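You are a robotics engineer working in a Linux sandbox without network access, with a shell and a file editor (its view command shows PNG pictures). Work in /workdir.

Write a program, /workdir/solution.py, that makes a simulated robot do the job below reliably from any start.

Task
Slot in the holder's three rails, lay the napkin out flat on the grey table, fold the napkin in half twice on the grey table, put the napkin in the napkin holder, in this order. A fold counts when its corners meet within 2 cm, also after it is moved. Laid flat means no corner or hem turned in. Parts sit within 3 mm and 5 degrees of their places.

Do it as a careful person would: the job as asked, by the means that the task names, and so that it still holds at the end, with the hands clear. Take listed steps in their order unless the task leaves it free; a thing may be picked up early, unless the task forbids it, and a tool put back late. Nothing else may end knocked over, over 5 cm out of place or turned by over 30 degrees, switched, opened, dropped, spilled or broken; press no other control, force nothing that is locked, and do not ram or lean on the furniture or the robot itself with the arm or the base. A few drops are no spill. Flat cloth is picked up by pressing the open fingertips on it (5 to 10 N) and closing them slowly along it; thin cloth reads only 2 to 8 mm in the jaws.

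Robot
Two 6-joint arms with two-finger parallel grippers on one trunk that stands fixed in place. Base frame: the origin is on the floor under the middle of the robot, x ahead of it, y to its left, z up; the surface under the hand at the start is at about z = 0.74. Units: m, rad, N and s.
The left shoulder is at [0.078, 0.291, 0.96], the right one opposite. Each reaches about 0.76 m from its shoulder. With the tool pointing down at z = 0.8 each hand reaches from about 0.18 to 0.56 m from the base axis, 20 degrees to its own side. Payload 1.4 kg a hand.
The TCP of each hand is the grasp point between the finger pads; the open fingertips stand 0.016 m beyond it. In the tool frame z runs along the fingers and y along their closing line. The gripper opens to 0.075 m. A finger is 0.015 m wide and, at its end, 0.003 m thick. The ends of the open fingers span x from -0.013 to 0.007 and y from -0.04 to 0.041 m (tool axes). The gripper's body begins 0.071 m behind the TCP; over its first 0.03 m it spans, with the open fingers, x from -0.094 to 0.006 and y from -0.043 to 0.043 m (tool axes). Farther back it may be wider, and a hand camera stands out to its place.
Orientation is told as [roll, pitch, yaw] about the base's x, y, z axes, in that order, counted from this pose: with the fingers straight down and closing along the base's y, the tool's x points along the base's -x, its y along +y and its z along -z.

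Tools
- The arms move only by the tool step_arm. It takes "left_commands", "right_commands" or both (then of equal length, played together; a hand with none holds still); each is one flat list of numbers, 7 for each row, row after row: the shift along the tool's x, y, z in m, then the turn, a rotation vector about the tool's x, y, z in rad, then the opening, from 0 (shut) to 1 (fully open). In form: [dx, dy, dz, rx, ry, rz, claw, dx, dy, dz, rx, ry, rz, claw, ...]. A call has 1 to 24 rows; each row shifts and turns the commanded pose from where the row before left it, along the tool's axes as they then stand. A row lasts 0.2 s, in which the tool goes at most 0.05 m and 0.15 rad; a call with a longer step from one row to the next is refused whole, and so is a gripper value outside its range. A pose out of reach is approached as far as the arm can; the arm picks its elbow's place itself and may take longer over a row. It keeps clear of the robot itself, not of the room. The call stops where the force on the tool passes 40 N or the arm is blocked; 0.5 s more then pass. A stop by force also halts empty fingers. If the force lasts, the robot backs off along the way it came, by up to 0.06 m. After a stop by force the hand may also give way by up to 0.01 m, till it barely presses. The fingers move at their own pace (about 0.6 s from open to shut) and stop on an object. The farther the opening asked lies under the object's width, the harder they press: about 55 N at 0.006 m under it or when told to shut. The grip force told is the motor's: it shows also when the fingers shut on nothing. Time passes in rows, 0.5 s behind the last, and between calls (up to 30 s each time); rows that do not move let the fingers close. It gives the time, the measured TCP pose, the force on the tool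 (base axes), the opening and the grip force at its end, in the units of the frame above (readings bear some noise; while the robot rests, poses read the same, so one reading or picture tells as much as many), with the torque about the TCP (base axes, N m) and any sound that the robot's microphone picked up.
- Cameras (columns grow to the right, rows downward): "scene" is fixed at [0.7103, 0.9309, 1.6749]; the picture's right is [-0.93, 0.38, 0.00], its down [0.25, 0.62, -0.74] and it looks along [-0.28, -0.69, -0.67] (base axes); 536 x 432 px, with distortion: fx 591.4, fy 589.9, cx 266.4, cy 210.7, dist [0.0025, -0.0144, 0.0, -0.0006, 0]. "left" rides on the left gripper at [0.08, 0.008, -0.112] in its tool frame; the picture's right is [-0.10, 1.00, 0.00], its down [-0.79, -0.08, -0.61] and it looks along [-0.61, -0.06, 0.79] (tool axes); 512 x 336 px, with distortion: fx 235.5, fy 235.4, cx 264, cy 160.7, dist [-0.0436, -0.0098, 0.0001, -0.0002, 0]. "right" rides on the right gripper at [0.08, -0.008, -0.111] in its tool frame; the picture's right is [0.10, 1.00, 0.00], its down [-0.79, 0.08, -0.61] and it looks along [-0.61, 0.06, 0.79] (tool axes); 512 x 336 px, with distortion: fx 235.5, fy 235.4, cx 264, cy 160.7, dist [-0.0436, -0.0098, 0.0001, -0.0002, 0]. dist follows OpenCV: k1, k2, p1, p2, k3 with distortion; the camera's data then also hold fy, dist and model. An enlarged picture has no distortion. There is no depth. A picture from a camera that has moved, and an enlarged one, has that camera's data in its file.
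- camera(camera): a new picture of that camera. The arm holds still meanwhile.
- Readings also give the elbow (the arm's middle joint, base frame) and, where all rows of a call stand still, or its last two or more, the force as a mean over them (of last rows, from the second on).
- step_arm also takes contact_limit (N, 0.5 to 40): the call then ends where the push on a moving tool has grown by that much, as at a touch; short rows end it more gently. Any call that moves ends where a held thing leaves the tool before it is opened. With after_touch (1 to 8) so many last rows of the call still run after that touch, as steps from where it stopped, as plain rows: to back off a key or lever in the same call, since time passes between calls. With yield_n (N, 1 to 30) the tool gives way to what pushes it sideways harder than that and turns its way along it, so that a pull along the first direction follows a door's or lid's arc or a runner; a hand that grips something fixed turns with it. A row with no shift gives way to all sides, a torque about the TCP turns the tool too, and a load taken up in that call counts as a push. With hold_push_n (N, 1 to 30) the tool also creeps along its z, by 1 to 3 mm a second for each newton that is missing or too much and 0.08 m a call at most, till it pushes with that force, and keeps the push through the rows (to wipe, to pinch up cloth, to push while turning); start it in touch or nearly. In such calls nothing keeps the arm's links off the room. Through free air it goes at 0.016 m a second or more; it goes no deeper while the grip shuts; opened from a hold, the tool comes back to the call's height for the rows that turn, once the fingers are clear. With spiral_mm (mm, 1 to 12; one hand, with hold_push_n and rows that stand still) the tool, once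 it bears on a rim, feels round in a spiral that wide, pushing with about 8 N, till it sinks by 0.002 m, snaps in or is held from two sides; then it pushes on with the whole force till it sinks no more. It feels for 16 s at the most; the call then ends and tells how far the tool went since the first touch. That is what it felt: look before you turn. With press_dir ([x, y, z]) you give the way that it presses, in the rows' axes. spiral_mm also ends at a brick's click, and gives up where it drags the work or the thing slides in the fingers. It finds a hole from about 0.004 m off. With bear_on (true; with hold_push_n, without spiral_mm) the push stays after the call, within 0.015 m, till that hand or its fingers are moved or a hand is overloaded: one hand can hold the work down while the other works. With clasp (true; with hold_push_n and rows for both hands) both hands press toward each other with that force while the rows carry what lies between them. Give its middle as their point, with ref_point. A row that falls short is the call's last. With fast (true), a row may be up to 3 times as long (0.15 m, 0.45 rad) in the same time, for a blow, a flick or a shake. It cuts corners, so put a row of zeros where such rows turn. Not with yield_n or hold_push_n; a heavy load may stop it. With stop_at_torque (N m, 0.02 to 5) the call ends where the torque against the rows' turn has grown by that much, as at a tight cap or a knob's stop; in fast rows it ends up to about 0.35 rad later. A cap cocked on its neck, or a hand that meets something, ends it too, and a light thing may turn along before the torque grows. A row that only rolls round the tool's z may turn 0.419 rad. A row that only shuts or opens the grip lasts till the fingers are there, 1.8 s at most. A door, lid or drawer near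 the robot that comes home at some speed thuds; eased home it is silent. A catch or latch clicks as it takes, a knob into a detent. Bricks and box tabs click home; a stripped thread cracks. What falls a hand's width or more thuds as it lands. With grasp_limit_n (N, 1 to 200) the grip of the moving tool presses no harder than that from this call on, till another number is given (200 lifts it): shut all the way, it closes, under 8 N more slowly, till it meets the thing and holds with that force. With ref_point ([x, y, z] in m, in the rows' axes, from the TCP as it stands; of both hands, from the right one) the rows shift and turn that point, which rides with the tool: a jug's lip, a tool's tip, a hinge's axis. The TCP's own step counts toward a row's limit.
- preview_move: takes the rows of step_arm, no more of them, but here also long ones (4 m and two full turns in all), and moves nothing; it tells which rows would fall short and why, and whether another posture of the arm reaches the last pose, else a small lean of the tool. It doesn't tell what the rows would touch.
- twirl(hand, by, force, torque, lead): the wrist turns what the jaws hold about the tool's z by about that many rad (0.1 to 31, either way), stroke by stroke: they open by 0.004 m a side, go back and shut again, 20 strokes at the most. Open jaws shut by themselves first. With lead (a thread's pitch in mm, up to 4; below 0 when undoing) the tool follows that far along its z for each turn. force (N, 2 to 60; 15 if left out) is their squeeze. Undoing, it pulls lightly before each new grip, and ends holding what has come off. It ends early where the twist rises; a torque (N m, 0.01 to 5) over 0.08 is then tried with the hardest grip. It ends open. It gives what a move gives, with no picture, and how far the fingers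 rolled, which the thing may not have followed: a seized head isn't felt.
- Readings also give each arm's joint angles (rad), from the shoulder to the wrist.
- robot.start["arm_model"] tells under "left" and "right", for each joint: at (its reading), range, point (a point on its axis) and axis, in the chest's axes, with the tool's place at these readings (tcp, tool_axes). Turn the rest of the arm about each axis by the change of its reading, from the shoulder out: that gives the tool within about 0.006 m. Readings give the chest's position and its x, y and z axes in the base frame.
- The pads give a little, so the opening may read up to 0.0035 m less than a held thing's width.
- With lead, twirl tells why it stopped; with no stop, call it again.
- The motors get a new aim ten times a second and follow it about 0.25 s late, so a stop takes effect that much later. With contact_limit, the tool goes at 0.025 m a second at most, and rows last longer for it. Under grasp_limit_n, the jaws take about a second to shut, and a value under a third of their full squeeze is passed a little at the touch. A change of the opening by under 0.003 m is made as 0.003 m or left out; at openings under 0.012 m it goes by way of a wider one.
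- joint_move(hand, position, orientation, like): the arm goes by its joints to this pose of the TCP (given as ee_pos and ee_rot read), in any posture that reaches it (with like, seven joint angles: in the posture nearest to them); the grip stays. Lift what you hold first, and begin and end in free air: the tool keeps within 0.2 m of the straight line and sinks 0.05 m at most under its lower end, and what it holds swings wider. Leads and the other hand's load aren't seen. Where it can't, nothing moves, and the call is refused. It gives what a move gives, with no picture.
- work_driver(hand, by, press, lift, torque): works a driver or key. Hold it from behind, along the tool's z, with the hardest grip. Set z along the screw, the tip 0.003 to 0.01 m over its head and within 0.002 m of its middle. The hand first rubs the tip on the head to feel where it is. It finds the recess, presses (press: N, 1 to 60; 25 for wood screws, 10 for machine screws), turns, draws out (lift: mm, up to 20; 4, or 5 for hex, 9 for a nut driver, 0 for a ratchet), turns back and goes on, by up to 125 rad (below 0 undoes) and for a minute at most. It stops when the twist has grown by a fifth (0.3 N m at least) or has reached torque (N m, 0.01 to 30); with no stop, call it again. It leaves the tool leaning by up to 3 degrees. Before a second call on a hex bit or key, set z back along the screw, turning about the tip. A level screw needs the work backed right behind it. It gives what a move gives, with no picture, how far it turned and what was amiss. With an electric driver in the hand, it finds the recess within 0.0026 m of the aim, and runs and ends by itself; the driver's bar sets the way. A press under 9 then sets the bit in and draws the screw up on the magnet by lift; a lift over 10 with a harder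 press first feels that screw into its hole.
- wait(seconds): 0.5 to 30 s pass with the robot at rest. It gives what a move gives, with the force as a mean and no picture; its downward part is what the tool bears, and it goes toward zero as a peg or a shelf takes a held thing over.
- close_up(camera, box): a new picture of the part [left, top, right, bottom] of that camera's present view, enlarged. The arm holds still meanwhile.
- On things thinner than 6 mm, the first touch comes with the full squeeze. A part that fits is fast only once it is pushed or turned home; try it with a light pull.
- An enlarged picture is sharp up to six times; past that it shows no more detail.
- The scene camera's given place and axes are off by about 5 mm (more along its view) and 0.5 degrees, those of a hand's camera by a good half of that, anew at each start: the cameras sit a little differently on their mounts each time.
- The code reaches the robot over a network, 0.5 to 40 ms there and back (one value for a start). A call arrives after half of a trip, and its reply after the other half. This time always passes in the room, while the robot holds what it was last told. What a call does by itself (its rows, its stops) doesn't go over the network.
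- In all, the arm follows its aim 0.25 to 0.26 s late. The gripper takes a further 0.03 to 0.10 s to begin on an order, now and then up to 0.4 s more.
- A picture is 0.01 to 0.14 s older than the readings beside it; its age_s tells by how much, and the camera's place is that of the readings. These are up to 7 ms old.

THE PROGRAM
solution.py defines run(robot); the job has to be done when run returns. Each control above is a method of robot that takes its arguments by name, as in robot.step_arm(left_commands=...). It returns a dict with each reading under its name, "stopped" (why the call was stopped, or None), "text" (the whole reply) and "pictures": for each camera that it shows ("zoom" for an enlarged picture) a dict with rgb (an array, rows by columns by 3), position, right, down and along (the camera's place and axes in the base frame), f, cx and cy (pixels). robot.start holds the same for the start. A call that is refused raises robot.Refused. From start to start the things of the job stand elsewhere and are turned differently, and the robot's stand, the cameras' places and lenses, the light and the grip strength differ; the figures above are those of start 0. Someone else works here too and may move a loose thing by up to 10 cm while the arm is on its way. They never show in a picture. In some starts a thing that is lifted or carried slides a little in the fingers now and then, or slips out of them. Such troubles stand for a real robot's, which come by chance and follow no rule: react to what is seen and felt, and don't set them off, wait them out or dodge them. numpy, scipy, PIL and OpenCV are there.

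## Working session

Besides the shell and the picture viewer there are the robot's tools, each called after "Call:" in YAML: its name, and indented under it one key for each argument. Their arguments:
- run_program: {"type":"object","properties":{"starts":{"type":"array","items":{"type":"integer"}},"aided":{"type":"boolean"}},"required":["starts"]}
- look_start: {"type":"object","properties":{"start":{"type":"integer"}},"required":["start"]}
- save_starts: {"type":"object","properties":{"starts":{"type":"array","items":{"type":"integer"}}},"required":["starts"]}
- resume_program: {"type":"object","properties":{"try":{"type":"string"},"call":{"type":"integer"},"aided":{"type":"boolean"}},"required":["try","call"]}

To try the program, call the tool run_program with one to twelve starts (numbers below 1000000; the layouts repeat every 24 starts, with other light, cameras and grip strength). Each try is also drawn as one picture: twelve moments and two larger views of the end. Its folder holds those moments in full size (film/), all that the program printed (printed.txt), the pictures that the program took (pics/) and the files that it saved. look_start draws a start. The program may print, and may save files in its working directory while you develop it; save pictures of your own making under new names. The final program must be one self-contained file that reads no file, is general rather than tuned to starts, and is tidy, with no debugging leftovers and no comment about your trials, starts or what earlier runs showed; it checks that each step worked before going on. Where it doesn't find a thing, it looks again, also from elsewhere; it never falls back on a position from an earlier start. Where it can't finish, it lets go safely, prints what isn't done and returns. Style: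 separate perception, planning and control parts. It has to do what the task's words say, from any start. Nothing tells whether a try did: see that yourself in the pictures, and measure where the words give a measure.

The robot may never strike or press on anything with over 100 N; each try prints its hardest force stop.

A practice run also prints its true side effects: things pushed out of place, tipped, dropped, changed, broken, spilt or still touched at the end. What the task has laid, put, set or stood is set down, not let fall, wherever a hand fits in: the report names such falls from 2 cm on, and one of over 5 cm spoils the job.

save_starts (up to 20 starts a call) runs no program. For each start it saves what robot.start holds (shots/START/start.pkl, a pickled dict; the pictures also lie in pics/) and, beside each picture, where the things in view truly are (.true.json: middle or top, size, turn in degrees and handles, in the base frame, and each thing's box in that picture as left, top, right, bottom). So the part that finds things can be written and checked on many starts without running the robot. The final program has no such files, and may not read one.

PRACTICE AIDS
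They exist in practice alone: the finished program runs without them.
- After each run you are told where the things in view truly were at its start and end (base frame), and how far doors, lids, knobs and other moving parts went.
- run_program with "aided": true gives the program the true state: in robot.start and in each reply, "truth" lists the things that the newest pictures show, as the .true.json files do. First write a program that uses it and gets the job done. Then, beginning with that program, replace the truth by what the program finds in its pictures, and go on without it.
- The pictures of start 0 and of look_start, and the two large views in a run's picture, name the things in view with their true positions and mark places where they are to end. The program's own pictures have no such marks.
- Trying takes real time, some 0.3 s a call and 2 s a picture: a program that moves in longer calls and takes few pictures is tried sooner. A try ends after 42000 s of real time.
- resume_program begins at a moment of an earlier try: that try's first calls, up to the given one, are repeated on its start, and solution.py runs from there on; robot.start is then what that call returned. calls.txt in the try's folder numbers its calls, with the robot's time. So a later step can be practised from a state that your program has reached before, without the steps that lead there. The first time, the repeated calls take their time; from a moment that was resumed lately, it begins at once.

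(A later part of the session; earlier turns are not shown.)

```bash
cd /workdir && cat parts/p05* parts/p22* parts/p24* parts/p26*
```

```text
import sys, os, time, pickle  #DEV
np.set_printoptions(precision=4, suppress=True, linewidth=190)  #DEV
DEV = dict(pics=[], t0=time.time(), file=None, truth=None, tag='')  #DEV
def log(*a):  #DEV
    if DEV['file'] is None: DEV['file'] = open('log.txt', 'a', buffering=1) if '/runs/' in os.getcwd() else sys.stdout  #DEV
    print(*a, file=DEV['file'])  #DEV
def record(rig, camera, picture, reply, view):  #DEV
    watch()  #DEV
    DEV['truth'] = reply.get('truth', DEV['truth']); n = len(DEV['pics']); DEV['pics'].append(n)  #DEV
    os.makedirs('rec', exist_ok=True)  #DEV
    pic = dict(picture); pic['rgb'] = cv2.imencode('.png', picture['rgb'][..., ::-1])[1]  #DEV
    pickle.dump(dict(pic=pic, cam=camera, tag=DEV['tag'], grey=rig.grey[camera], truth=reply.get('truth'), fingers=np.packbits(view.fingers), cal=(view.pose.p, view.pose.R), tools={h: (a.pose.p, a.pose.R) for h, a in rig.arms.items()}, qs={h: a.q for h, a in rig.arms.items()}, lead={h: a.lead for h, a in rig.arms.items()}, lag={h: a.aim_q - a.q for h, a in rig.arms.items()}, r={k: v for k, v in rig.reply.items() if k not in ('pictures', 'text', 'truth')}), open(f'rec/{n:03d}.pkl', 'wb'))  #DEV
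    log(f'  pic {n} {camera} {DEV["tag"]}')  #DEV
def trace(rig, chunks):  #DEV
    watch()  #DEV
    for l in rig.reply['text'].splitlines():  #DEV
        if not l.startswith(('left_', 'right_', 'time_s', 'chest', 'left joints allow', 'right joints allow', 'truth', 'stops so far')): log('    TEXT', l[:300])  #DEV
    for a, c in chunks.items(): log(f"    t={rig.reply['time_s']:.1f} real={time.time()-DEV['t0']:.0f} {a.name[0]} n={len(c)} tip={(a.tip*1000).round(1)} miss={(a.miss*1000).round(1)} rot={np.degrees(rotvec(a.goal.R@a.pose.R.T)).round(1)} lag={((a.aim_q-a.q)*1000).round(0)} F={rig.reply[a.name+'_wrist_force']} w={a.width} gf={a.squeeze} {rig.reply['stopped'] or ''}")  #DEV
def truth(name): return [t for t in DEV['truth'] if t['name'] == name]  #DEV
def start_number(): return int(os.getcwd().split('start')[-1].split('_')[0])  #DEV
DEV['limit'] = 1500  #DEV
def watch():  #DEV
    if '/runs/' in os.getcwd() and time.time() - DEV['t0'] > DEV['limit']: raise KeyboardInterrupt('watchdog')  #DEV
class Counted:  #DEV
    def __init__(s, robot, n=0): s.r = robot; s.start = robot.start; s.Refused = robot.Refused; DEV['calls'] = n  #DEV
    def __getattr__(s, k):  #DEV
        def f(**kw): r = getattr(s.r, k)(**kw); DEV['calls'] += 1; return r  #DEV
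        return f  #DEV
def checkpoint(b, name, **extra):  #DEV
    c = b.calibration; d = dict(start=b.rig.robot.start, calls=DEV['calls'], state=c.state, spread=c.spread, reply={k: v for k, v in b.rig.reply.items() if k != 'pictures'}, slotted=[(p.p, p.R) for p in b.slotted], extra=extra, arms={h: {k: getattr(a, k) for k in ('aim_q', 'goal_q', 'lead', 'push', 'opening', 'motors')} for h, a in b.rig.arms.items()})  #DEV
    pickle.dump(d, open(f'ck_{name}.pkl', 'wb')); log('CHECKPOINT', name, 'call', DEV['calls'])  #DEV
def restore(cls, robot, file):  #DEV
    DEV['t0'] = time.time(); d = pickle.load(open(file, 'rb')); r = Counted(robot, d['calls']); r.start = d['start']; b = cls(r)  #DEV
    b.calibration = c = Calibration(b.arms, Pose()); c.state, c.spread = d['state'], d['spread']; b.rig.read(d['reply']); b.slotted = [Pose(*p) for p in d['slotted']]  #DEV
    for h, a in b.rig.arms.items():  #DEV
        a.__dict__.update(d['arms'][h]); a.calibrate(c.state[c.part[a]][:6], c.state[c.part[a]][6:])  #DEV
    return b, d['extra']  #DEV
def napkin_truth(tag=''):  #DEV
    for t in (truth('napkin') if DEV['truth'] else [])[:1]:  #DEV
        oc = np.array(t['own_corners']); log('NAPKIN', tag, 'open', t['lies_open'], 'top', t['top_z'], (oc * 1000).round().astype(int).tolist(), 'sides', (np.linalg.norm(oc - np.roll(oc, 1, 0), axis=1) * 1000).round())  #DEV
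def rail_truth(rail, holder):  #DEV
    if not DEV['truth']: return  #DEV
    H = [t for t in truth('napkin holder') if 'centre' in t]; R = truth('rhinestone rail')  #DEV
    if not H or not R: return log('    truth: none')  #DEV
    H = flat_pose(at_height(H[0]['centre'], TABLE_Z), np.radians(H[0]['yaw'] + 90)); mine = holder.inverse() @ rail  #DEV
    t = min(R, key=lambda t: norm(H.inverse() @ t['centre'] - mine.p))  #DEV
    log('    truth: rail', ((H.inverse() @ t['centre']) * 1000).round(), 'yaw', t['yaw'], 'tilt', t['tilt'], t['foot_top_z'], 'believed', (mine.p * 1000).round(1), round(np.degrees(mine.yaw), 1), 'holder', H.p[:2], round(np.degrees(H.yaw)))  #DEV
def rails_truth():  #DEV
    H = [t for t in truth('napkin holder') if 'centre' in t] if DEV['truth'] else []  #DEV
    if not H: return None  #DEV
    H = flat_pose(at_height(H[0]['centre'], TABLE_Z), np.radians(H[0]['yaw'] + 90))  #DEV
    return [((H.inverse() @ t['centre']) * 1000).round().astype(int).tolist() + [t['tilt']] for t in truth('rhinestone rail')]  #DEV
def zoom(rig, tag, point, reach=.2): DEV['tag'] = tag; rig.zoom(np.array(point), reach); napkin_truth(tag)  #DEV
def corners_true(): t = truth('napkin') if DEV['truth'] else []; return np.array(t[0]['own_corners']) if t else None  #DEV
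def fold_truth(tag):  #DEV
    c = corners_true()  #DEV
    if c is not None: log(tag, 'xy gaps', np.sort(np.linalg.norm(c[:, None, :2] - c[None, :, :2], axis=-1)[np.triu_indices(4, 1)] * 1000).round())  #DEV
def peep(rig, tag, arms):  #DEV
    if DEV.get('peep') or not arms: DEV['tag'] = tag; [rig.look(c) for c in [a.name for a in arms] or ['scene']]  #DEV


# =============================================================================
# Perception: the holder
# =============================================================================

def spot_holder(view, near=None):
    """The holder's rough pose from its copper frame, and how well that shows."""
    low, high = ((0.1, -0.45), (0.9, 0.75)) if near is None else (near.p - 0.27, near.p + 0.27)
    chart = Chart(low, high, 0.004)
    copper = chart.draw(view, np.minimum(view.copper, 0.2) / 0.2, TABLE_Z + BASE_TOP)
    grid = np.moveaxis(np.indices((75, 75)), 0, -1) * chart.cell - 37 * chart.cell
    best = (-1.0, None)
    for yaw in np.radians(np.arange(-44, 45, 4)):
        ring = np.abs(grid @ rot(yaw * UP)[:2, :2]).max(axis=-1)
        frame = (ring > MIRROR_HALF) & (ring < BASE_HALF)
        around = ~frame & (ring > MIRROR_HALF - 0.02) & (ring < BASE_HALF + 0.015)
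        score = cv2.filter2D(copper, -1, (frame / frame.sum() - around / around.sum()).astype(np.float32),
                             borderType=cv2.BORDER_CONSTANT)
        index = np.unravel_index(score.argmax(), score.shape)
        if score[index] > best[0]:
            best = (float(score[index]), flat_pose(chart.point(index, TABLE_Z), yaw))
    return best[1], best[0]


def holder_edges(eye):
    """Points on the copper frame's edges as seen from eye (holder axes), their run and the copper's side."""
    points, along, toward = [], [], []
    for side in range(4):
        out, run = direction(side * np.pi / 2), direction((side + 1) * np.pi / 2)
        outer_z = 0.0022 if eye @ out > BASE_HALF else BASE_TOP - 0.0004
        grazing = eye[2] < 0.22 and 0 < eye @ out - BASE_HALF < 0.5 * eye[2]
        for half, z, sign in ((MIRROR_HALF, BASE_TOP, 1), (BASE_HALF - 0.0002, outer_z, -1))[:1 if grazing else 2]:
            for s in np.linspace(-0.094, 0.094, 40):
                points.append(half * out + s * run + z * UP)
                along.append(run)
                toward.append(sign * out)
    return np.array(points), np.array(along), np.array(toward)


def hidden_by(box, half, eye, points):
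    """Which points lie behind a box (pose of its middle, half sizes) as seen from the eye."""
    start = box.inverse() @ eye
    rays = box.inverse() @ points - start
    rays[np.abs(rays) < 1e-9] = 1e-9
    a, b = (-np.asarray(half) - start) / rays, (np.asarray(half) - start) / rays
    enter, leave = np.minimum(a, b).max(axis=1), np.maximum(a, b).min(axis=1)
    return (enter < leave) & (enter < 1) & (leave > 0)


def find_pearl(view, centre, reach):
    """The pixel of the white pearl whose middle should lie within reach of this point. None if it doesn't show."""
    sight = unit(centre - view.pose.p)
    one = unit(np.cross(sight, view.pose.R[:, 0]))
    cell, half = 0.0004, int((reach + 0.011) / 0.0004)
    grid = cell * (np.moveaxis(np.indices((2 * half + 1,) * 2), 0, -1) - half)
    points = centre + grid @ [one, np.cross(sight, one)]
    pixels = view.project(points)
    white = view.sample(view.light - 2 * np.abs(view.red - 0.03) - 2 * np.maximum(view.gold - 0.15, 0), pixels)
    radius = np.linalg.norm(grid, axis=-1)[half - 26:half + 27, half - 26:half + 27]
    inside, around = (radius < PEARL_RADIUS - 0.0003), (radius > PEARL_RADIUS) & (radius < PEARL_RADIUS + 0.0018)
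    mean, square = (cv2.filter2D(image, -1, (inside / inside.sum()).astype(np.float32)) for image in (white, white ** 2))
    score = mean - np.sqrt(np.maximum(square - mean ** 2, 0)) - cv2.filter2D(white, -1, (around / around.sum()).astype(np.float32))
    score[(np.linalg.norm(grid, axis=-1) > reach) | ~view.shows(pixels, 12)] = -1
    best = np.unravel_index(score.argmax(), score.shape)
    DEBUG['pearl'] = score[best]  #DEV
    return pixels[best] if score[best] > 0.2 else None


def fit_holder(view, guess, slack, reaches=(14, 7, 3, 2), rails=(), pearls=()):
    """Refines the holder's pose on the frame's edges, and on these pearls (holder axes), of which one must show.

    Gives it, the count of points that agree, and its covariance."""
    points, along, toward = holder_edges(guess.inverse() @ view.pose.p)
    clear = np.ones(len(points), bool)
    for pearl in PEARLS:
        clear &= ~hidden_by(guess @ Pose(at_height(pearl, 0.03)), (0.014, 0.014, 0.022), view.pose.p, guess @ points)
    for rail in rails:
        clear &= ~hidden_by(rail, RAIL_HALF + 0.002, view.pose.p, guess @ points)
    points, along, toward = points[clear], along[clear], toward[clear]
    blocked = cv2.dilate((view.fingers | (view.purple > 0.12)).astype(np.uint8), np.ones((7, 7), np.uint8))
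    copper, frame, anchor = view.copper, guess, (np.zeros((0, 3)), np.zeros((0, 2)), np.zeros((0, 2)))
    if len(pearls):
        pixels = [find_pearl(view, guess @ pearl, 0.018) for pearl in pearls]
        shown = [(pearl, pixel) for pearl, pixel in zip(pearls, pixels) if pixel is not None]
        if not shown:
            return guess, 0, None
        frame = guess.shifted(np.median([view.on_level(pixel, (guess @ pearl)[2]) - guess @ pearl for pearl, pixel in shown], axis=0))
        anchor = [np.repeat(column, 120 // len(shown), axis=0) for column in zip(*shown)] + [np.tile(np.eye(2), (60, 1))]
        DEBUG['pearls'] = shown  #DEV
    for reach in reaches:
        found, normal, good = find_steps(view, copper, frame @ points, along @ frame.R.T, toward @ frame.R.T,
                                         reach, 0.06)
        good &= view.sample(blocked, found) == 0
        if good.sum() < 15:
            return frame, 0, None
        rows = [np.vstack(parts) for parts in zip((points[good], found[good], normal[good]), anchor)]
        frame, errors, spread = fit_edges(view, frame, *rows, guess, slack, view.pose.p, max(0.25 * reach, 0.7))
    DEBUG['holder'] = (rows[1], errors, rows[0])  #DEV
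    return frame, int((np.abs(errors[:good.sum()]) < 0.8).sum()), spread


# =============================================================================
# Perception: where the hands truly are
# =============================================================================

def find_fingertips(views, predicted):
    """The pixels of the fingertips, in pictures of one hand camera with the same opening. None if they don't show."""
    light, tips = np.max([view.light for view in views], axis=0), []
    for u, v in np.round(predicted).astype(int):
        window = np.exp(cv2.resize(light[v - 16:v + 17, u - 16:u + 17], None, fx=4, fy=4, interpolation=cv2.INTER_CUBIC))
        finger, behind = np.percentile(window, 5), np.median(window[:20])
        labels = ndimage.label(window < (finger + min(behind, 1.0)) / 2)[0]
        if finger > 0.7 * behind or not labels[-1].any():
            return None
        rows, columns = np.nonzero(labels == np.bincount(labels[-1][labels[-1] > 0]).argmax())
        top = rows <= rows.min() + 8
        if rows.min() == 0 or np.ptp(columns[top]) > 40:
            return None
        tips.append([u - 16.5 + (columns[top].mean() + 0.5) / 4, v - 16.5 + (rows.min() + 0.5) / 4])
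    return np.array(tips)


class Calibration:
    """A Kalman filter over the holder's place and each arm's joint offsets and camera mount.

    The joints' readings are off by some degrees. Pictures of the holder tell by how much."""

    JOINT_NOISE = np.array([3, 3, 2, 4, 4, 5]) * 1e-3
    PIXEL_NOISE = 3.0

    def __init__(self, arms, holder):
        self.part = {arm: slice(3 + 12 * i, 15 + 12 * i) for i, arm in enumerate(arms)}
        self.state = np.r_[holder.p[:2], holder.yaw, np.zeros(24)]
        self.spread = np.diag(np.r_[0.03, 0.03, 0.1, np.tile([0.012] + [0.035] * 5 + [0.0025] * 3 + [0.004] * 3, 2)] ** 2)
        for arm in arms:
            slopes = np.zeros((3, len(self.state)))
            slopes[:, self.part[arm]][:, :6] = arm.chain.jacobian(arm.q)[1][:3]
            self.update(np.zeros(3), slopes, 0.008 ** 2 * np.eye(3))

    @property
    def holder(self):
        return flat_pose(at_height(self.state, TABLE_Z), self.state[2])

    def update(self, error, slopes, noise, gate=np.inf):
        inverse = np.linalg.inv(slopes @ self.spread @ slopes.T + noise)
        log(f'  cal chi {error @ inverse @ error:.1f} err', (error * 1000).round(1))  #DEV
        if error @ inverse @ error > gate:
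            return False
        gain = self.spread @ slopes.T @ inverse
        self.state = self.state + gain @ error
        self.spread = self.spread - gain @ slopes @ self.spread
        for arm, part in self.part.items():
            arm.calibrate(self.state[part][:6], self.state[part][6:])
        return True

    def forget_holder(self, holder):
        """Starts the holder's place anew, for it has been moved."""
        self.state[:3] = *holder.p[:2], holder.yaw
        self.spread[:3], self.spread[:, :3] = 0.0, 0.0
        self.spread[:3, :3] = np.diag(np.square([0.03, 0.03, 0.1]))

    def add_holder(self, arm, view, seen, spread):
        """Takes in the holder's pose as seen in a picture of that arm. Tells whether it agrees with the rest."""
        tool, joints = arm.chain.jacobian(arm.q, arm.mount.p)
        camera = tool @ arm.mount
        slopes = np.zeros((6, len(self.state)))
        slopes[:, self.part[arm]] = np.c_[joints, np.kron(np.eye(2), tool.R)]
        slopes[[0, 1, 5], [0, 1, 2]] = -1
        slopes[:3, 2] = -np.cross(UP, camera.p - self.holder.p)
        noise = self.PIXEL_NOISE ** 2 * spread + joints @ np.diag(self.JOINT_NOISE ** 2) @ joints.T
        return self.update(camera.error_to(self.holder @ seen.inverse() @ view.pose), slopes, noise, gate=40)

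    def add_touch(self, arm, height):
        """Takes in that the arm's fingertips stand at this height."""
        tool, joints = arm.chain.jacobian(arm.q, FINGERTIP)
        slopes = np.zeros((1, len(self.state)))
        slopes[0, self.part[arm]][:6] = joints[2]
        self.update(np.array([height - (tool @ FINGERTIP)[2]]), slopes, 0.002 ** 2 * np.eye(1), gate=20)

    def add_fingertips(self, arm, views):
        """Takes in where the open fingertips show in the arm's camera."""
        tips = np.array([[0.0055, side * (arm.width / 2 + 0.0027), FINGERTIP[2]] for side in (-1, 1)])

        def pixels(change):
            return views[0].placed(arm.mount.turned(change[3:]).shifted(change[:3])).project(tips).ravel()

        predicted = pixels(np.zeros(6))
        found = find_fingertips(views, predicted.reshape(2, 2))
        if found is not None:
            slopes = np.zeros((4, len(self.state)))
            slopes[:, self.part[arm]][:, 6:] = np.array([(pixels(1e-5 * axis) - predicted) / 1e-5 for axis in np.eye(6)]).T
            self.update(found.ravel() - predicted, slopes, np.eye(4), gate=25)


# =============================================================================
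# Perception: the rails
# =============================================================================

def standing_score(layers, cell):
    """How well each point of a plan is the middle of a rail's gold top that runs along the rows."""
    brass, gold, seen = (cv2.blur(layer, (3, 1)) for layer in layers)
    length, aside = round(RAIL_LENGTH / cell), round(0.01 / cell)
    ridge = np.clip((brass - np.maximum(np.roll(brass, aside, axis=1), np.roll(brass, -aside, axis=1))) / 0.25, 0, 1)
    ridge = np.where(seen > 0.99, ridge, 0.4).astype(np.float32)
    beyond = cv2.blur(ridge, (1, 7))
    score = cv2.blur(ridge, (1, length)) - 0.1 * sum(np.roll(beyond, side * (length // 2 + 6), axis=0) for side in (-1, 1))
    return score * (cv2.blur(gold * seen, (1, length)) > 0.1)


def lying_score(layers, cell):
    """The same for a rail on its side: a bright band of stones with a gold cap at each end."""
    brass, gold, seen = layers
    length, cap, aside = round(0.18 / cell), round(0.098 / cell), round(0.017 / cell)
    light, gold, seen = cv2.blur(brass - gold, (3, 1)), cv2.blur(gold, (aside - 1, 1)), cv2.blur(seen, (2 * aside + 1, 1)) > 0.99
    ridge = cv2.erode(light, np.ones((1, 5), np.uint8)) - np.maximum(np.roll(light, aside, axis=1), np.roll(light, -aside, axis=1))
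    stones = np.where(seen, np.clip(ridge / 0.05, 0, 1) * (gold < 0.2), 0.4).astype(np.float32)
    caps = np.where(seen, np.clip(gold / 0.4, 0, 1), 0.3)
    return 0.5 * cv2.blur(stones, (1, length)) + 0.25 * (np.roll(caps, cap, axis=0) + np.roll(caps, -cap, axis=0))


def spot_rails(view, middle, floor, half, reach=0.35):
    """Scores and rough poses of the rails that stand (or, with LYING_HALF, lie) on a floor near a point, best first."""
    chart = Chart(middle - reach, middle + reach, 0.002)
    points = chart.points(floor + 2 * half[2])
    pixels = view.project(points)
    ahead = (points - view.pose.p) @ view.pose.R[:, 2] > 0.6 * np.linalg.norm(points - view.pose.p, axis=-1)
    known = ahead & view.shows(pixels, 2) & (view.sample(view.fingers, pixels) == 0)
    layers = np.dstack([view.sample(view.brass, pixels), view.sample(view.gold, pixels), known])
    peaks = []
    for degrees in np.arange(0, 180, 1.5):
        turn = cv2.getRotationMatrix2D(tuple((np.array(chart.shape[::-1]) - 1) / 2), degrees, 1.0)
        turned = cv2.split(cv2.blur(cv2.warpAffine(layers, turn, chart.shape[::-1]), (1, 5)))
        score = (standing_score if half is RAIL_HALF else lying_score)(turned, chart.cell)
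        back = cv2.invertAffineTransform(turn)
        for row, column in np.argwhere((score > 0.55) & (score == cv2.dilate(score, np.ones((31, 7), np.uint8)))):
            centre = chart.point((back @ [column, row, 1.0])[::-1], floor + half[2])
            peaks.append((score[row, column], flat_pose(centre, heading(back[::-1, 1]))))
    rails = []
    for score, rail in sorted(peaks, key=lambda peak: -peak[0]):
        if not any((np.abs(other.inverse() @ rail.p)[:2] < [0.2, 1.8 * half[1]]).all() for _, other in rails):
            rails.append((score, rail))
    return rails


def find_rail_ends(view, rail, half, reach):
    """How far the rail lies along its length from this pose, by those of its ends that show. None if neither does."""
    shifts = np.arange(-reach, reach, 0.0003)
    eye, found = (rail.inverse() @ view.pose.p)[0], []
    for end in (-1, 1):
        rise, shown = np.zeros(len(shifts)), np.ones(len(shifts), bool)
        for level in ((1, -1) if end * eye > half[0] + 0.012 else (1,)):
            edge = np.linspace(half * [end, -0.5, level], half * [end, 0.5, level], 5) + shifts[:, None, None] * [1, 0, 0]
            pixels = view.project(rail @ edge)
            inward = view.project(rail @ (edge - [end * 1e-3, 0, 0])) - pixels
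            inward /= np.linalg.norm(inward, axis=-1, keepdims=True)
            rise += np.max([sum(sign * view.sample(image, pixels + sign * step * inward).mean(axis=1)
                                for sign in (1, -1) for step in (1.0, 2.0, 3.0)) / 3
                            for image in (view.gold, 0.4 * view.brass)], axis=0)
            shown &= (view.shows(pixels, 4) & (view.sample(view.fingers, pixels) == 0)).all(axis=1)
        best = (rise * shown).argmax()
        if rise[best] > 0.14 and 2 < best < len(shifts) - 3 and shown[best - 3:best + 4].all():
            found.append((rise[best], shifts[best]))
    if len(found) == 2 and abs(found[0][1] - found[1][1]) < 0.008:
        return (found[0][1] + found[1][1]) / 2
    return max(found)[1] if found else None


def find_rail_edges(view, rail, half, reach):
    """Points on the long edges of a rail's top, the pixels found for them, their normals, which show and which count."""
    model = np.vstack([np.linspace(half * [-0.97, 0.92 * side, 1], half * [0.97, 0.92 * side, 1], 70) for side in (-1, 1)])
    toward = -np.sign(model) * [0, 1, 0] @ rail.R.T
    gold, brass = (find_steps(view, image, rail @ model, rail.R[:, 0], toward, reach, 0.1) for image in (view.gold, view.brass))
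    pixels = view.project(rail @ model)
    shown = view.shows(pixels, 4) & (view.sample(view.fingers, pixels) == 0)
    return model, np.where(gold[2][:, None], gold[0], brass[0]), gold[1], shown, shown & (gold[2] | brass[2])


def fit_rail(view, guess, slack, half=RAIL_HALF, reaches=(8, 4, 2)):
    """Refines a rail's pose on the edges of its top and on its ends. slack is in the rail's axes. None if it isn't there."""
    local, rail = view.placed(guess.inverse() @ view.pose), Pose()
    for reach in reaches:
        model, found, normal, shown, good = find_rail_edges(local, rail, half, reach)
        if good.sum() < 10:
            return None
        start = Pose([rail.p[0], 0.0, 0.0])
        rail, errors, _ = fit_edges(local, rail, model[good], found[good], normal[good], start, np.r_[1e-5, slack[1:]],
                                    start @ model[shown].mean(axis=0), max(0.25 * reach, 0.7))
        shift = find_rail_ends(local, rail, half, 2 * slack[0]) if slack[0] else 0.0
        if shift is None:
            return None
        rail = rail.shifted(shift * rail.R[:, 0])
    DEBUG['rail'] = (found[good], errors, (np.abs(errors) < 1.8).sum() / shown.sum())  #DEV
    return guess @ rail if (np.abs(errors) < 1.8).sum() > 0.55 * shown.sum() else None


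def rail_offsets(view, rail):
    """How far aside each half of what is in view of a rail shows from this pose. nan for a half that doesn't show there."""
    model, found, normal, shown, good = find_rail_edges(view, rail, RAIL_HALF, 3)
    aside = (rail.inverse() @ view.on_level(found, (rail @ model)[0, 2]) - model)[:, 1].reshape(2, -1)
    both = good.reshape(2, -1).all(axis=0) & (np.abs(aside[0] - aside[1]) < 0.004)
    return np.array([np.median(aside[:, half[both[half]]].mean(axis=0)) if both[half].sum() > 0.3 * len(half) else np.nan
                     for half in np.array_split(np.flatnonzero(shown.reshape(2, -1).all(axis=0)), 2)])


def is_seated(view, place):
    """Whether a rail shows at this place. The more aslant the view, the more an error in height shows as one aside."""
    eye = place.inverse() @ view.pose.p
    return bool((np.abs(rail_offsets(view, place)) < 0.0025 + 0.004 * abs(eye[1]) / eye[2]).all())
```

```bash
cd /workdir && cat parts/p40* parts/p42* parts/p46*
```

```text
# =============================================================================
# Planning: what the arms can reach
# =============================================================================

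class Chain:
    """One arm's kinematics, from the robot's arm model. Works on the six joints that move."""

    MOVING = [0, 1, 3, 4, 5, 6]
    MARGIN = np.array([0.05, 0.06, 0.05, 0.05, 0.05, 0.08])
    LEAST_BEND = 0.25
    HAND = np.array([[-0.044, 0, -0.125, 0.036], [0.085, 0, -0.122, 0.018], [0.03, 0, -0.122, 0.018],
                     [-0.003, 0, -0.005, 0.022], [-0.012, 0, -0.045, 0.032]]
                    + [[x, y, -0.085, 0.024] for x in (-0.074, -0.016) for y in (-0.026, 0.026)])

    def __init__(self, model, chest):
        self.zero = np.array(model["at"])[self.MOVING]
        self.points = chest @ np.array(model["point"])[self.MOVING]
        self.axes = np.array([unit(a) for a in np.array(model["axis"])[self.MOVING]]) @ chest.R.T
        self.tool = chest @ Pose(model["tcp"], Rotation.from_matrix(np.array(model["tool_axes"]).T).as_matrix())
        self.low, self.high = (np.array(model["range"])[self.MOVING].T + [self.MARGIN, -self.MARGIN])
        upper, fore = unit(self.points[2] - self.points[1]), unit(self.points[3] - self.points[2])
        self.low[2] = self.zero[2] - np.arccos(upper @ fore) + self.LEAST_BEND
        self.base = self.points[0]

    def frames(self, q):
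        """The tool's pose, and each joint's axis and a point on it."""
        R, p, axes, points = np.eye(3), np.zeros(3), [], []
        for axis, point, angle in zip(self.axes, self.points, q - self.zero):
            axes.append(R @ axis)
            points.append(R @ point + p)
            R = R @ rot(axis * angle)
            p = points[-1] - R @ point
        return Pose(p, R) @ self.tool, np.array(axes), np.array(points)

    def forward(self, q):
        return self.frames(q)[0]

    def jacobian(self, q, point=(0.0, 0.0, 0.0)):
        """The tool's pose, and how the joints shift this point of it and turn it."""
        tool, axes, points = self.frames(q)
        return tool, np.vstack([np.cross(axes, tool @ point - points).T, axes.T])

    def body(self, q):
        """Balls that cover the arm, from the shoulder to the fingers and the camera: rows of x, y, z and radius."""
        tool, axes, joints = self.frames(q)
        links = np.vstack([np.linspace(joints[1], joints[2], 6), np.linspace(joints[2], joints[3], 7)[1:],
                           joints[4] + 0.015 * axes[4], joints[5]])
        return np.vstack([np.c_[links, np.full(len(links), 0.038)], np.c_[tool @ self.HAND[:, :3], self.HAND[:, 3]]])

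    def off_box(self, q, frame, half):
        """How far the hand keeps from a box, given by the pose of its middle and its half sizes."""
        balls = self.body(q)[9:]
        return float((np.linalg.norm(np.maximum(np.abs(frame.inverse() @ balls[:, :3]) - half, 0), axis=1) - balls[:, 3]).min())

    def off_stand(self, q):
        """How far the hand keeps from the robot's own stand: its shelf and its mast."""
        return min(self.off_box(q, Pose([0.0, 0.0, STAND_Z]), (STAND_FRONT, 1.0, STAND_HALF)),
                   self.off_box(q, Pose(), (0.035, 0.035, 2.0)))

    def offset_by(self, offsets):
        """This chain for joints that truly stand so much beyond their readings."""
        other = copy.copy(self)
        other.zero = self.zero - offsets
        return other

    def solve(self, pose, q=None):
        """The joint angles for a pose, and whether they reach it. If not, the fingertips' place comes before the axes."""
        watch()  #DEV
        tip = pose @ FINGERTIP
        if q is None:
            side, out = self.axes[0, 2], heading(pose @ [-0.044, 0, -0.166] - self.base)
            roll = wrap(heading(pose.R[:, 1]) - np.pi / 2 - out)
            q = np.array([side * out, 0.5, 1.6, 0.8, np.pi / 2, -side * roll])
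        q = np.clip(q, self.low, self.high)
        aim = pose.R
        for count in range(34):
            tool, slopes = self.jacobian(q, FINGERTIP)
            aim = tool.R if count == 28 else aim
            error = np.r_[tip - tool @ FINGERTIP, rotvec(aim @ tool.R.T)]
            if norm(error) < 1e-4:
                break
            weights = np.r_[[1.0] * 3, [0.1 if count < 4 else 0.03] * 3]
            slopes, pull, free = slopes * weights[:, None], error * weights, np.ones(6, bool)
            for _ in range(3):
                step = np.linalg.solve((slopes * free).T @ (slopes * free) + 5e-5 * np.eye(6), (slopes * free).T @ pull)
                stuck = (q <= self.low) & (step < 0) | (q >= self.high) & (step > 0)
                if not stuck.any():
                    break
                free &= ~stuck
            room = np.where(step > 0, self.high - q, q - self.low) + 1e-4
            step *= min(1.0, (np.minimum(room + (room < 2e-4), 0.4) / np.maximum(np.abs(step), 1e-9)).min())
            q = np.clip(q + step * (0.5 if 10 < count < 28 else 1.0), self.low, self.high)
        return q, norm(error[:3]) < 1e-3 and norm(rotvec(pose.R @ tool.R.T)) < 4e-3

    def nearest(self, pose):
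        """The reachable pose that is nearest to this one."""
        return self.forward(self.solve(pose)[0])

    def reaches(self, pose):
        return self.solve(pose)[1]


def tip_pose(tip, axes):
    """The tool's pose that has its fingertips at this point."""
    return Pose(np.asarray(tip, float) - axes @ FINGERTIP, axes)


def outward(arm, point):
    return direction(heading(np.asarray(point) - arm.chain.base))


def carry_pose(tip, yaw, lean=0.0):
    """The fingers leaning by so much about their closing line, away from the camera's side."""
    return tip_pose(tip, tool_axes(yaw, lean * direction(yaw)))


def arms_apart(joints):
    """The gap between two arms at these joint angles."""
    one, two = (arm.chain.body(q) for arm, q in joints.items())
    return float((np.linalg.norm(one[:, None, :3] - two[None, :, :3], axis=-1) - one[:, None, 3] - two[None, :, 3]).min())


def clearance(poses):
    return arms_apart({arm: arm.chain.solve(pose)[0] for arm, pose in poses.items()})


def route_clearance(joints, stages):
    """The least gap between the arms, or one and the stand, on swings through stages of joint angles."""
    gaps = []
    for stage in stages:
        for part in np.linspace(0.1, 1, 10):
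            now = {arm: q + part * (stage.get(arm, q) - q) for arm, q in joints.items()}
            gaps += [arms_apart(now)] + [arm.chain.off_stand(now[arm]) + 0.013 for arm in stage]
        joints = {**joints, **stage}
    return min(gaps)


def off_holder(arm, q, holder):
    return arm.chain.off_box(q, holder, (BASE_HALF, BASE_HALF, PEARL_Z + PEARL_RADIUS))


def can_pinch(arm, pose, holder):
    """Whether the arm reaches this low pose with something to spare, clear of the stand and the holder."""
    wrist = pose @ [-0.044, 0.0, -0.185] - arm.chain.base
    if norm(wrist[:2]) > 0.545 or abs(wrap(tool_yaw(pose) - heading(wrist))) > 2.0:
        return False
    q, reached = arm.chain.solve(pose.shifted(0.008 * outward(arm, pose.p)))
    return reached and arm.chain.off_stand(q) > 0.022 and off_holder(arm, q, holder) > -0.008


def pinch_pose(arm, point, yaw, swerve, holder, lean=0.0):
    """A reachable pose with both fingertips level at this point, turned from yaw by swerve at most, and its cost.

    It leans by lean or more, if it can."""
    turns = np.arange(-int(swerve / 0.13), int(swerve / 0.13) + 1) * 0.13
    for cost, turn, lean in sorted((abs(turn) + 0.8 * abs(part - lean), turn, part) for turn in turns
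                                   for part in np.arange(-6, 7) * 0.1):
        pose = carry_pose(point, yaw + turn, lean)
        if can_pinch(arm, pose, holder):
            return pose, cost
    return None, np.inf


def view_pose(arm, target, yaw, height, slant=0.31):
    """A reachable pose from which the arm's camera, about so high, sees the target clear of the fingers."""
    sight = unit([-0.3, 0.0, 0.95])
    for back in np.arange(0.0, 0.4, 0.03):
        for lift in (height, height - 0.03, height - 0.06):
            eye = target + lift * (UP - slant * direction(yaw)) - back * outward(arm, target)
            eye[0] = max(eye[0], NEAREST_X)
            axes = tool_axes(yaw)
            turn = np.cross(axes @ sight, unit(target - eye))
            axes = rot(unit(turn) * np.arcsin(norm(turn))) @ axes
            pose = Pose(eye - axes @ arm.mount.p, axes)
            q, reached = arm.chain.solve(pose)
            if reached and pose.p[0] > NEAREST_X and pose.p[2] > TABLE_Z + 0.1 and arm.chain.off_stand(q) > 0.02:
                return pose
    return None


def rest_pose(arm):
    return carry_pose([0.29, 0.42 * arm.side, 0.94], 0.0)


def tool_yaw(pose):
    """The yaw that tool_axes takes for this pose, lean aside."""
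    lean = np.cross(-UP, pose.R[:, 2])
    upright = rot(-unit(lean) * np.arccos(np.clip(-pose.R[2, 2], -1, 1))) @ pose.R
    return heading(-upright[:, 0])


# =============================================================================
# Planning: taking rails and slotting them in
# =============================================================================

SEATED_Z = BASE_TOP + RAIL_HEIGHT / 2
RAIL_GRIP = tip_pose([0.063, 0.0, 0.0], np.diag([1.0, -1.0, -1.0]))
LYING_GRIPS = [tip_pose([-0.02, 0.0, -0.003], rot([0.0, lean, 0.0]) @ RAIL_GRIP.R) for lean in (0.0, 0.25, 0.5)]


class Slot:
    """A rail's place in the holder. The hand holds the rail near its +x end and likes to tip its top toward side * y."""

    def __init__(self, name, point, yaw, side):
        self.name, self.place, self.side = name, flat_pose([*point, SEATED_Z], yaw), side
        self.pearl = self.place @ [POST_AT, 0.0, PEARL_Z - SEATED_Z]

    def rail_at(self, roll, pitch, along, across, height, sweep=0.0):
        """A tilted rail, in the holder's axes. Its lowest corner lies so far from the slot's end, middle and mouth.

        sweep swings its other end across by that much more."""
        side = np.sign(roll)
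        axes = rot(-side * sweep / RAIL_LENGTH * UP) @ rot([0.0, pitch, 0.0]) @ rot([-roll, 0.0, 0.0])
        corner = np.array([RAIL_HALF[0] + along, side * across, CHEEK_TOP - SEATED_Z + height])
        return self.place @ Pose(corner - axes @ (RAIL_HALF * [1, side, -1]), axes)

    def reached(self, arm, holder, hold, roll, height):
        pose = holder @ self.rail_at(roll, 0.0, 0.0, 0.0, height) @ hold
        return arm.chain.reaches(pose.shifted(0.004 * outward(arm, pose.p)))

    def entry_roll(self, arm, holder, hold):
        """How far, and to which side, the rail is tipped so that it finds the slot's mouth and the arm reaches."""
        rolls = [side * roll for roll in np.arange(0.2, 0.56, 0.02) for side in (self.side, -self.side)]
        return next((roll for roll in rolls if self.reached(arm, holder, hold, roll, 0.035)), 0.45 * self.side)


SLOTS = (Slot("far", (POST_AT, 0.0), np.pi / 2, 1), Slot("left", (0.0, POST_AT), np.pi, -1),
         Slot("right", (0.0, -POST_AT), np.pi, 1))


def end_for_end(rail):
    return rail.turned(np.pi * rail.R[:, 2])


def can_work_at(arm, pose, margin=0.014):
    solved = [arm.chain.solve(backed_off(pose, back)) for back in (0.0, 0.04)]
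    return all(reached and arm.chain.off_stand(q) > margin for q, reached in solved)


def rail_grasp(arm, rail, grip):
    """The rail's pose with +x on the camera's side, and the tool's pose in its axes. None if it is out of reach."""
    for margin in (0.014, 0.003):
        options = []
        for turned in (rail, end_for_end(rail)):
            for roll in (0.0, 0.1, -0.1, 0.2, -0.2, 0.3, -0.3, 0.38, -0.38, 0.5, -0.5)[0 if margin > 0.01 else 7:]:
                leaning = grip.turned([roll, 0.0, 0.0], grip @ FINGERTIP)
                if can_work_at(arm, turned @ leaning, margin):
                    options.append((4 * abs(roll) + 0.3 * abs(arm.chain.solve(turned @ leaning)[0][5]), turned, leaning))
                    break
        if options:
            return min(options, key=lambda option: option[0])[1:]
    return None


def shows_bare(views, points):
    """Whether each of these points shows in some view, and none as napkin or gold."""
    seen = np.zeros(len(points), bool)
    for view in views:
        pixels = view.project(points)
        shown = view.shows(pixels, 2) & (view.sample(view.fingers, pixels) == 0)
        if (view.sample(np.maximum(view.purple, view.gold), pixels)[shown] > 0.2).any():
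            return False
        seen |= shown
    return seen.mean() > 0.97


def bare_place(views, holder, others, arms):
    """A rail's pose on a bare patch of the table, off the other rails, where these arms can work. None if there is none."""
    patch = Chart((-0.115, -0.026), (0.115, 0.026), 0.004).points(0.0).reshape(-1, 3)
    points = Chart((max(holder.p[0] - 0.26, 0.26), -0.15), (0.46, 0.3), 0.015).points(TABLE_Z + RAIL_HALF[2]).reshape(-1, 3)
    for point in sorted(points, key=lambda point: norm(point[:2] - [0.32, 0.04])):
        for yaw in (-np.pi / 2, np.pi / 2, np.pi):
            place = flat_pose(point, yaw)
            spread = place @ patch
            if (np.abs(holder.inverse() @ spread)[:, :2].max(axis=1).min() > BASE_HALF and spread[:, 0].min() > holder.p[0] - 0.29
                    and not any((np.abs(other.inverse() @ spread)[:, :2] < [0.11, 0.012]).all(axis=1).any() for other in others)
                    and shows_bare(views, spread)
                    and can_work_at(arms[0], place @ RAIL_GRIP) and all(rail_grasp(arm, place, RAIL_GRIP) for arm in arms[1:])):
                return place
    return None


def same_rail(one, two):
    """Whether two sightings, perhaps from afar and aslant, may be of one rail."""
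    offset = one.inverse() @ two
    return abs(offset.p[0]) < 0.08 and abs(offset.p[1]) < 0.03 and abs(wrap(offset.yaw, np.pi)) < 0.25
```

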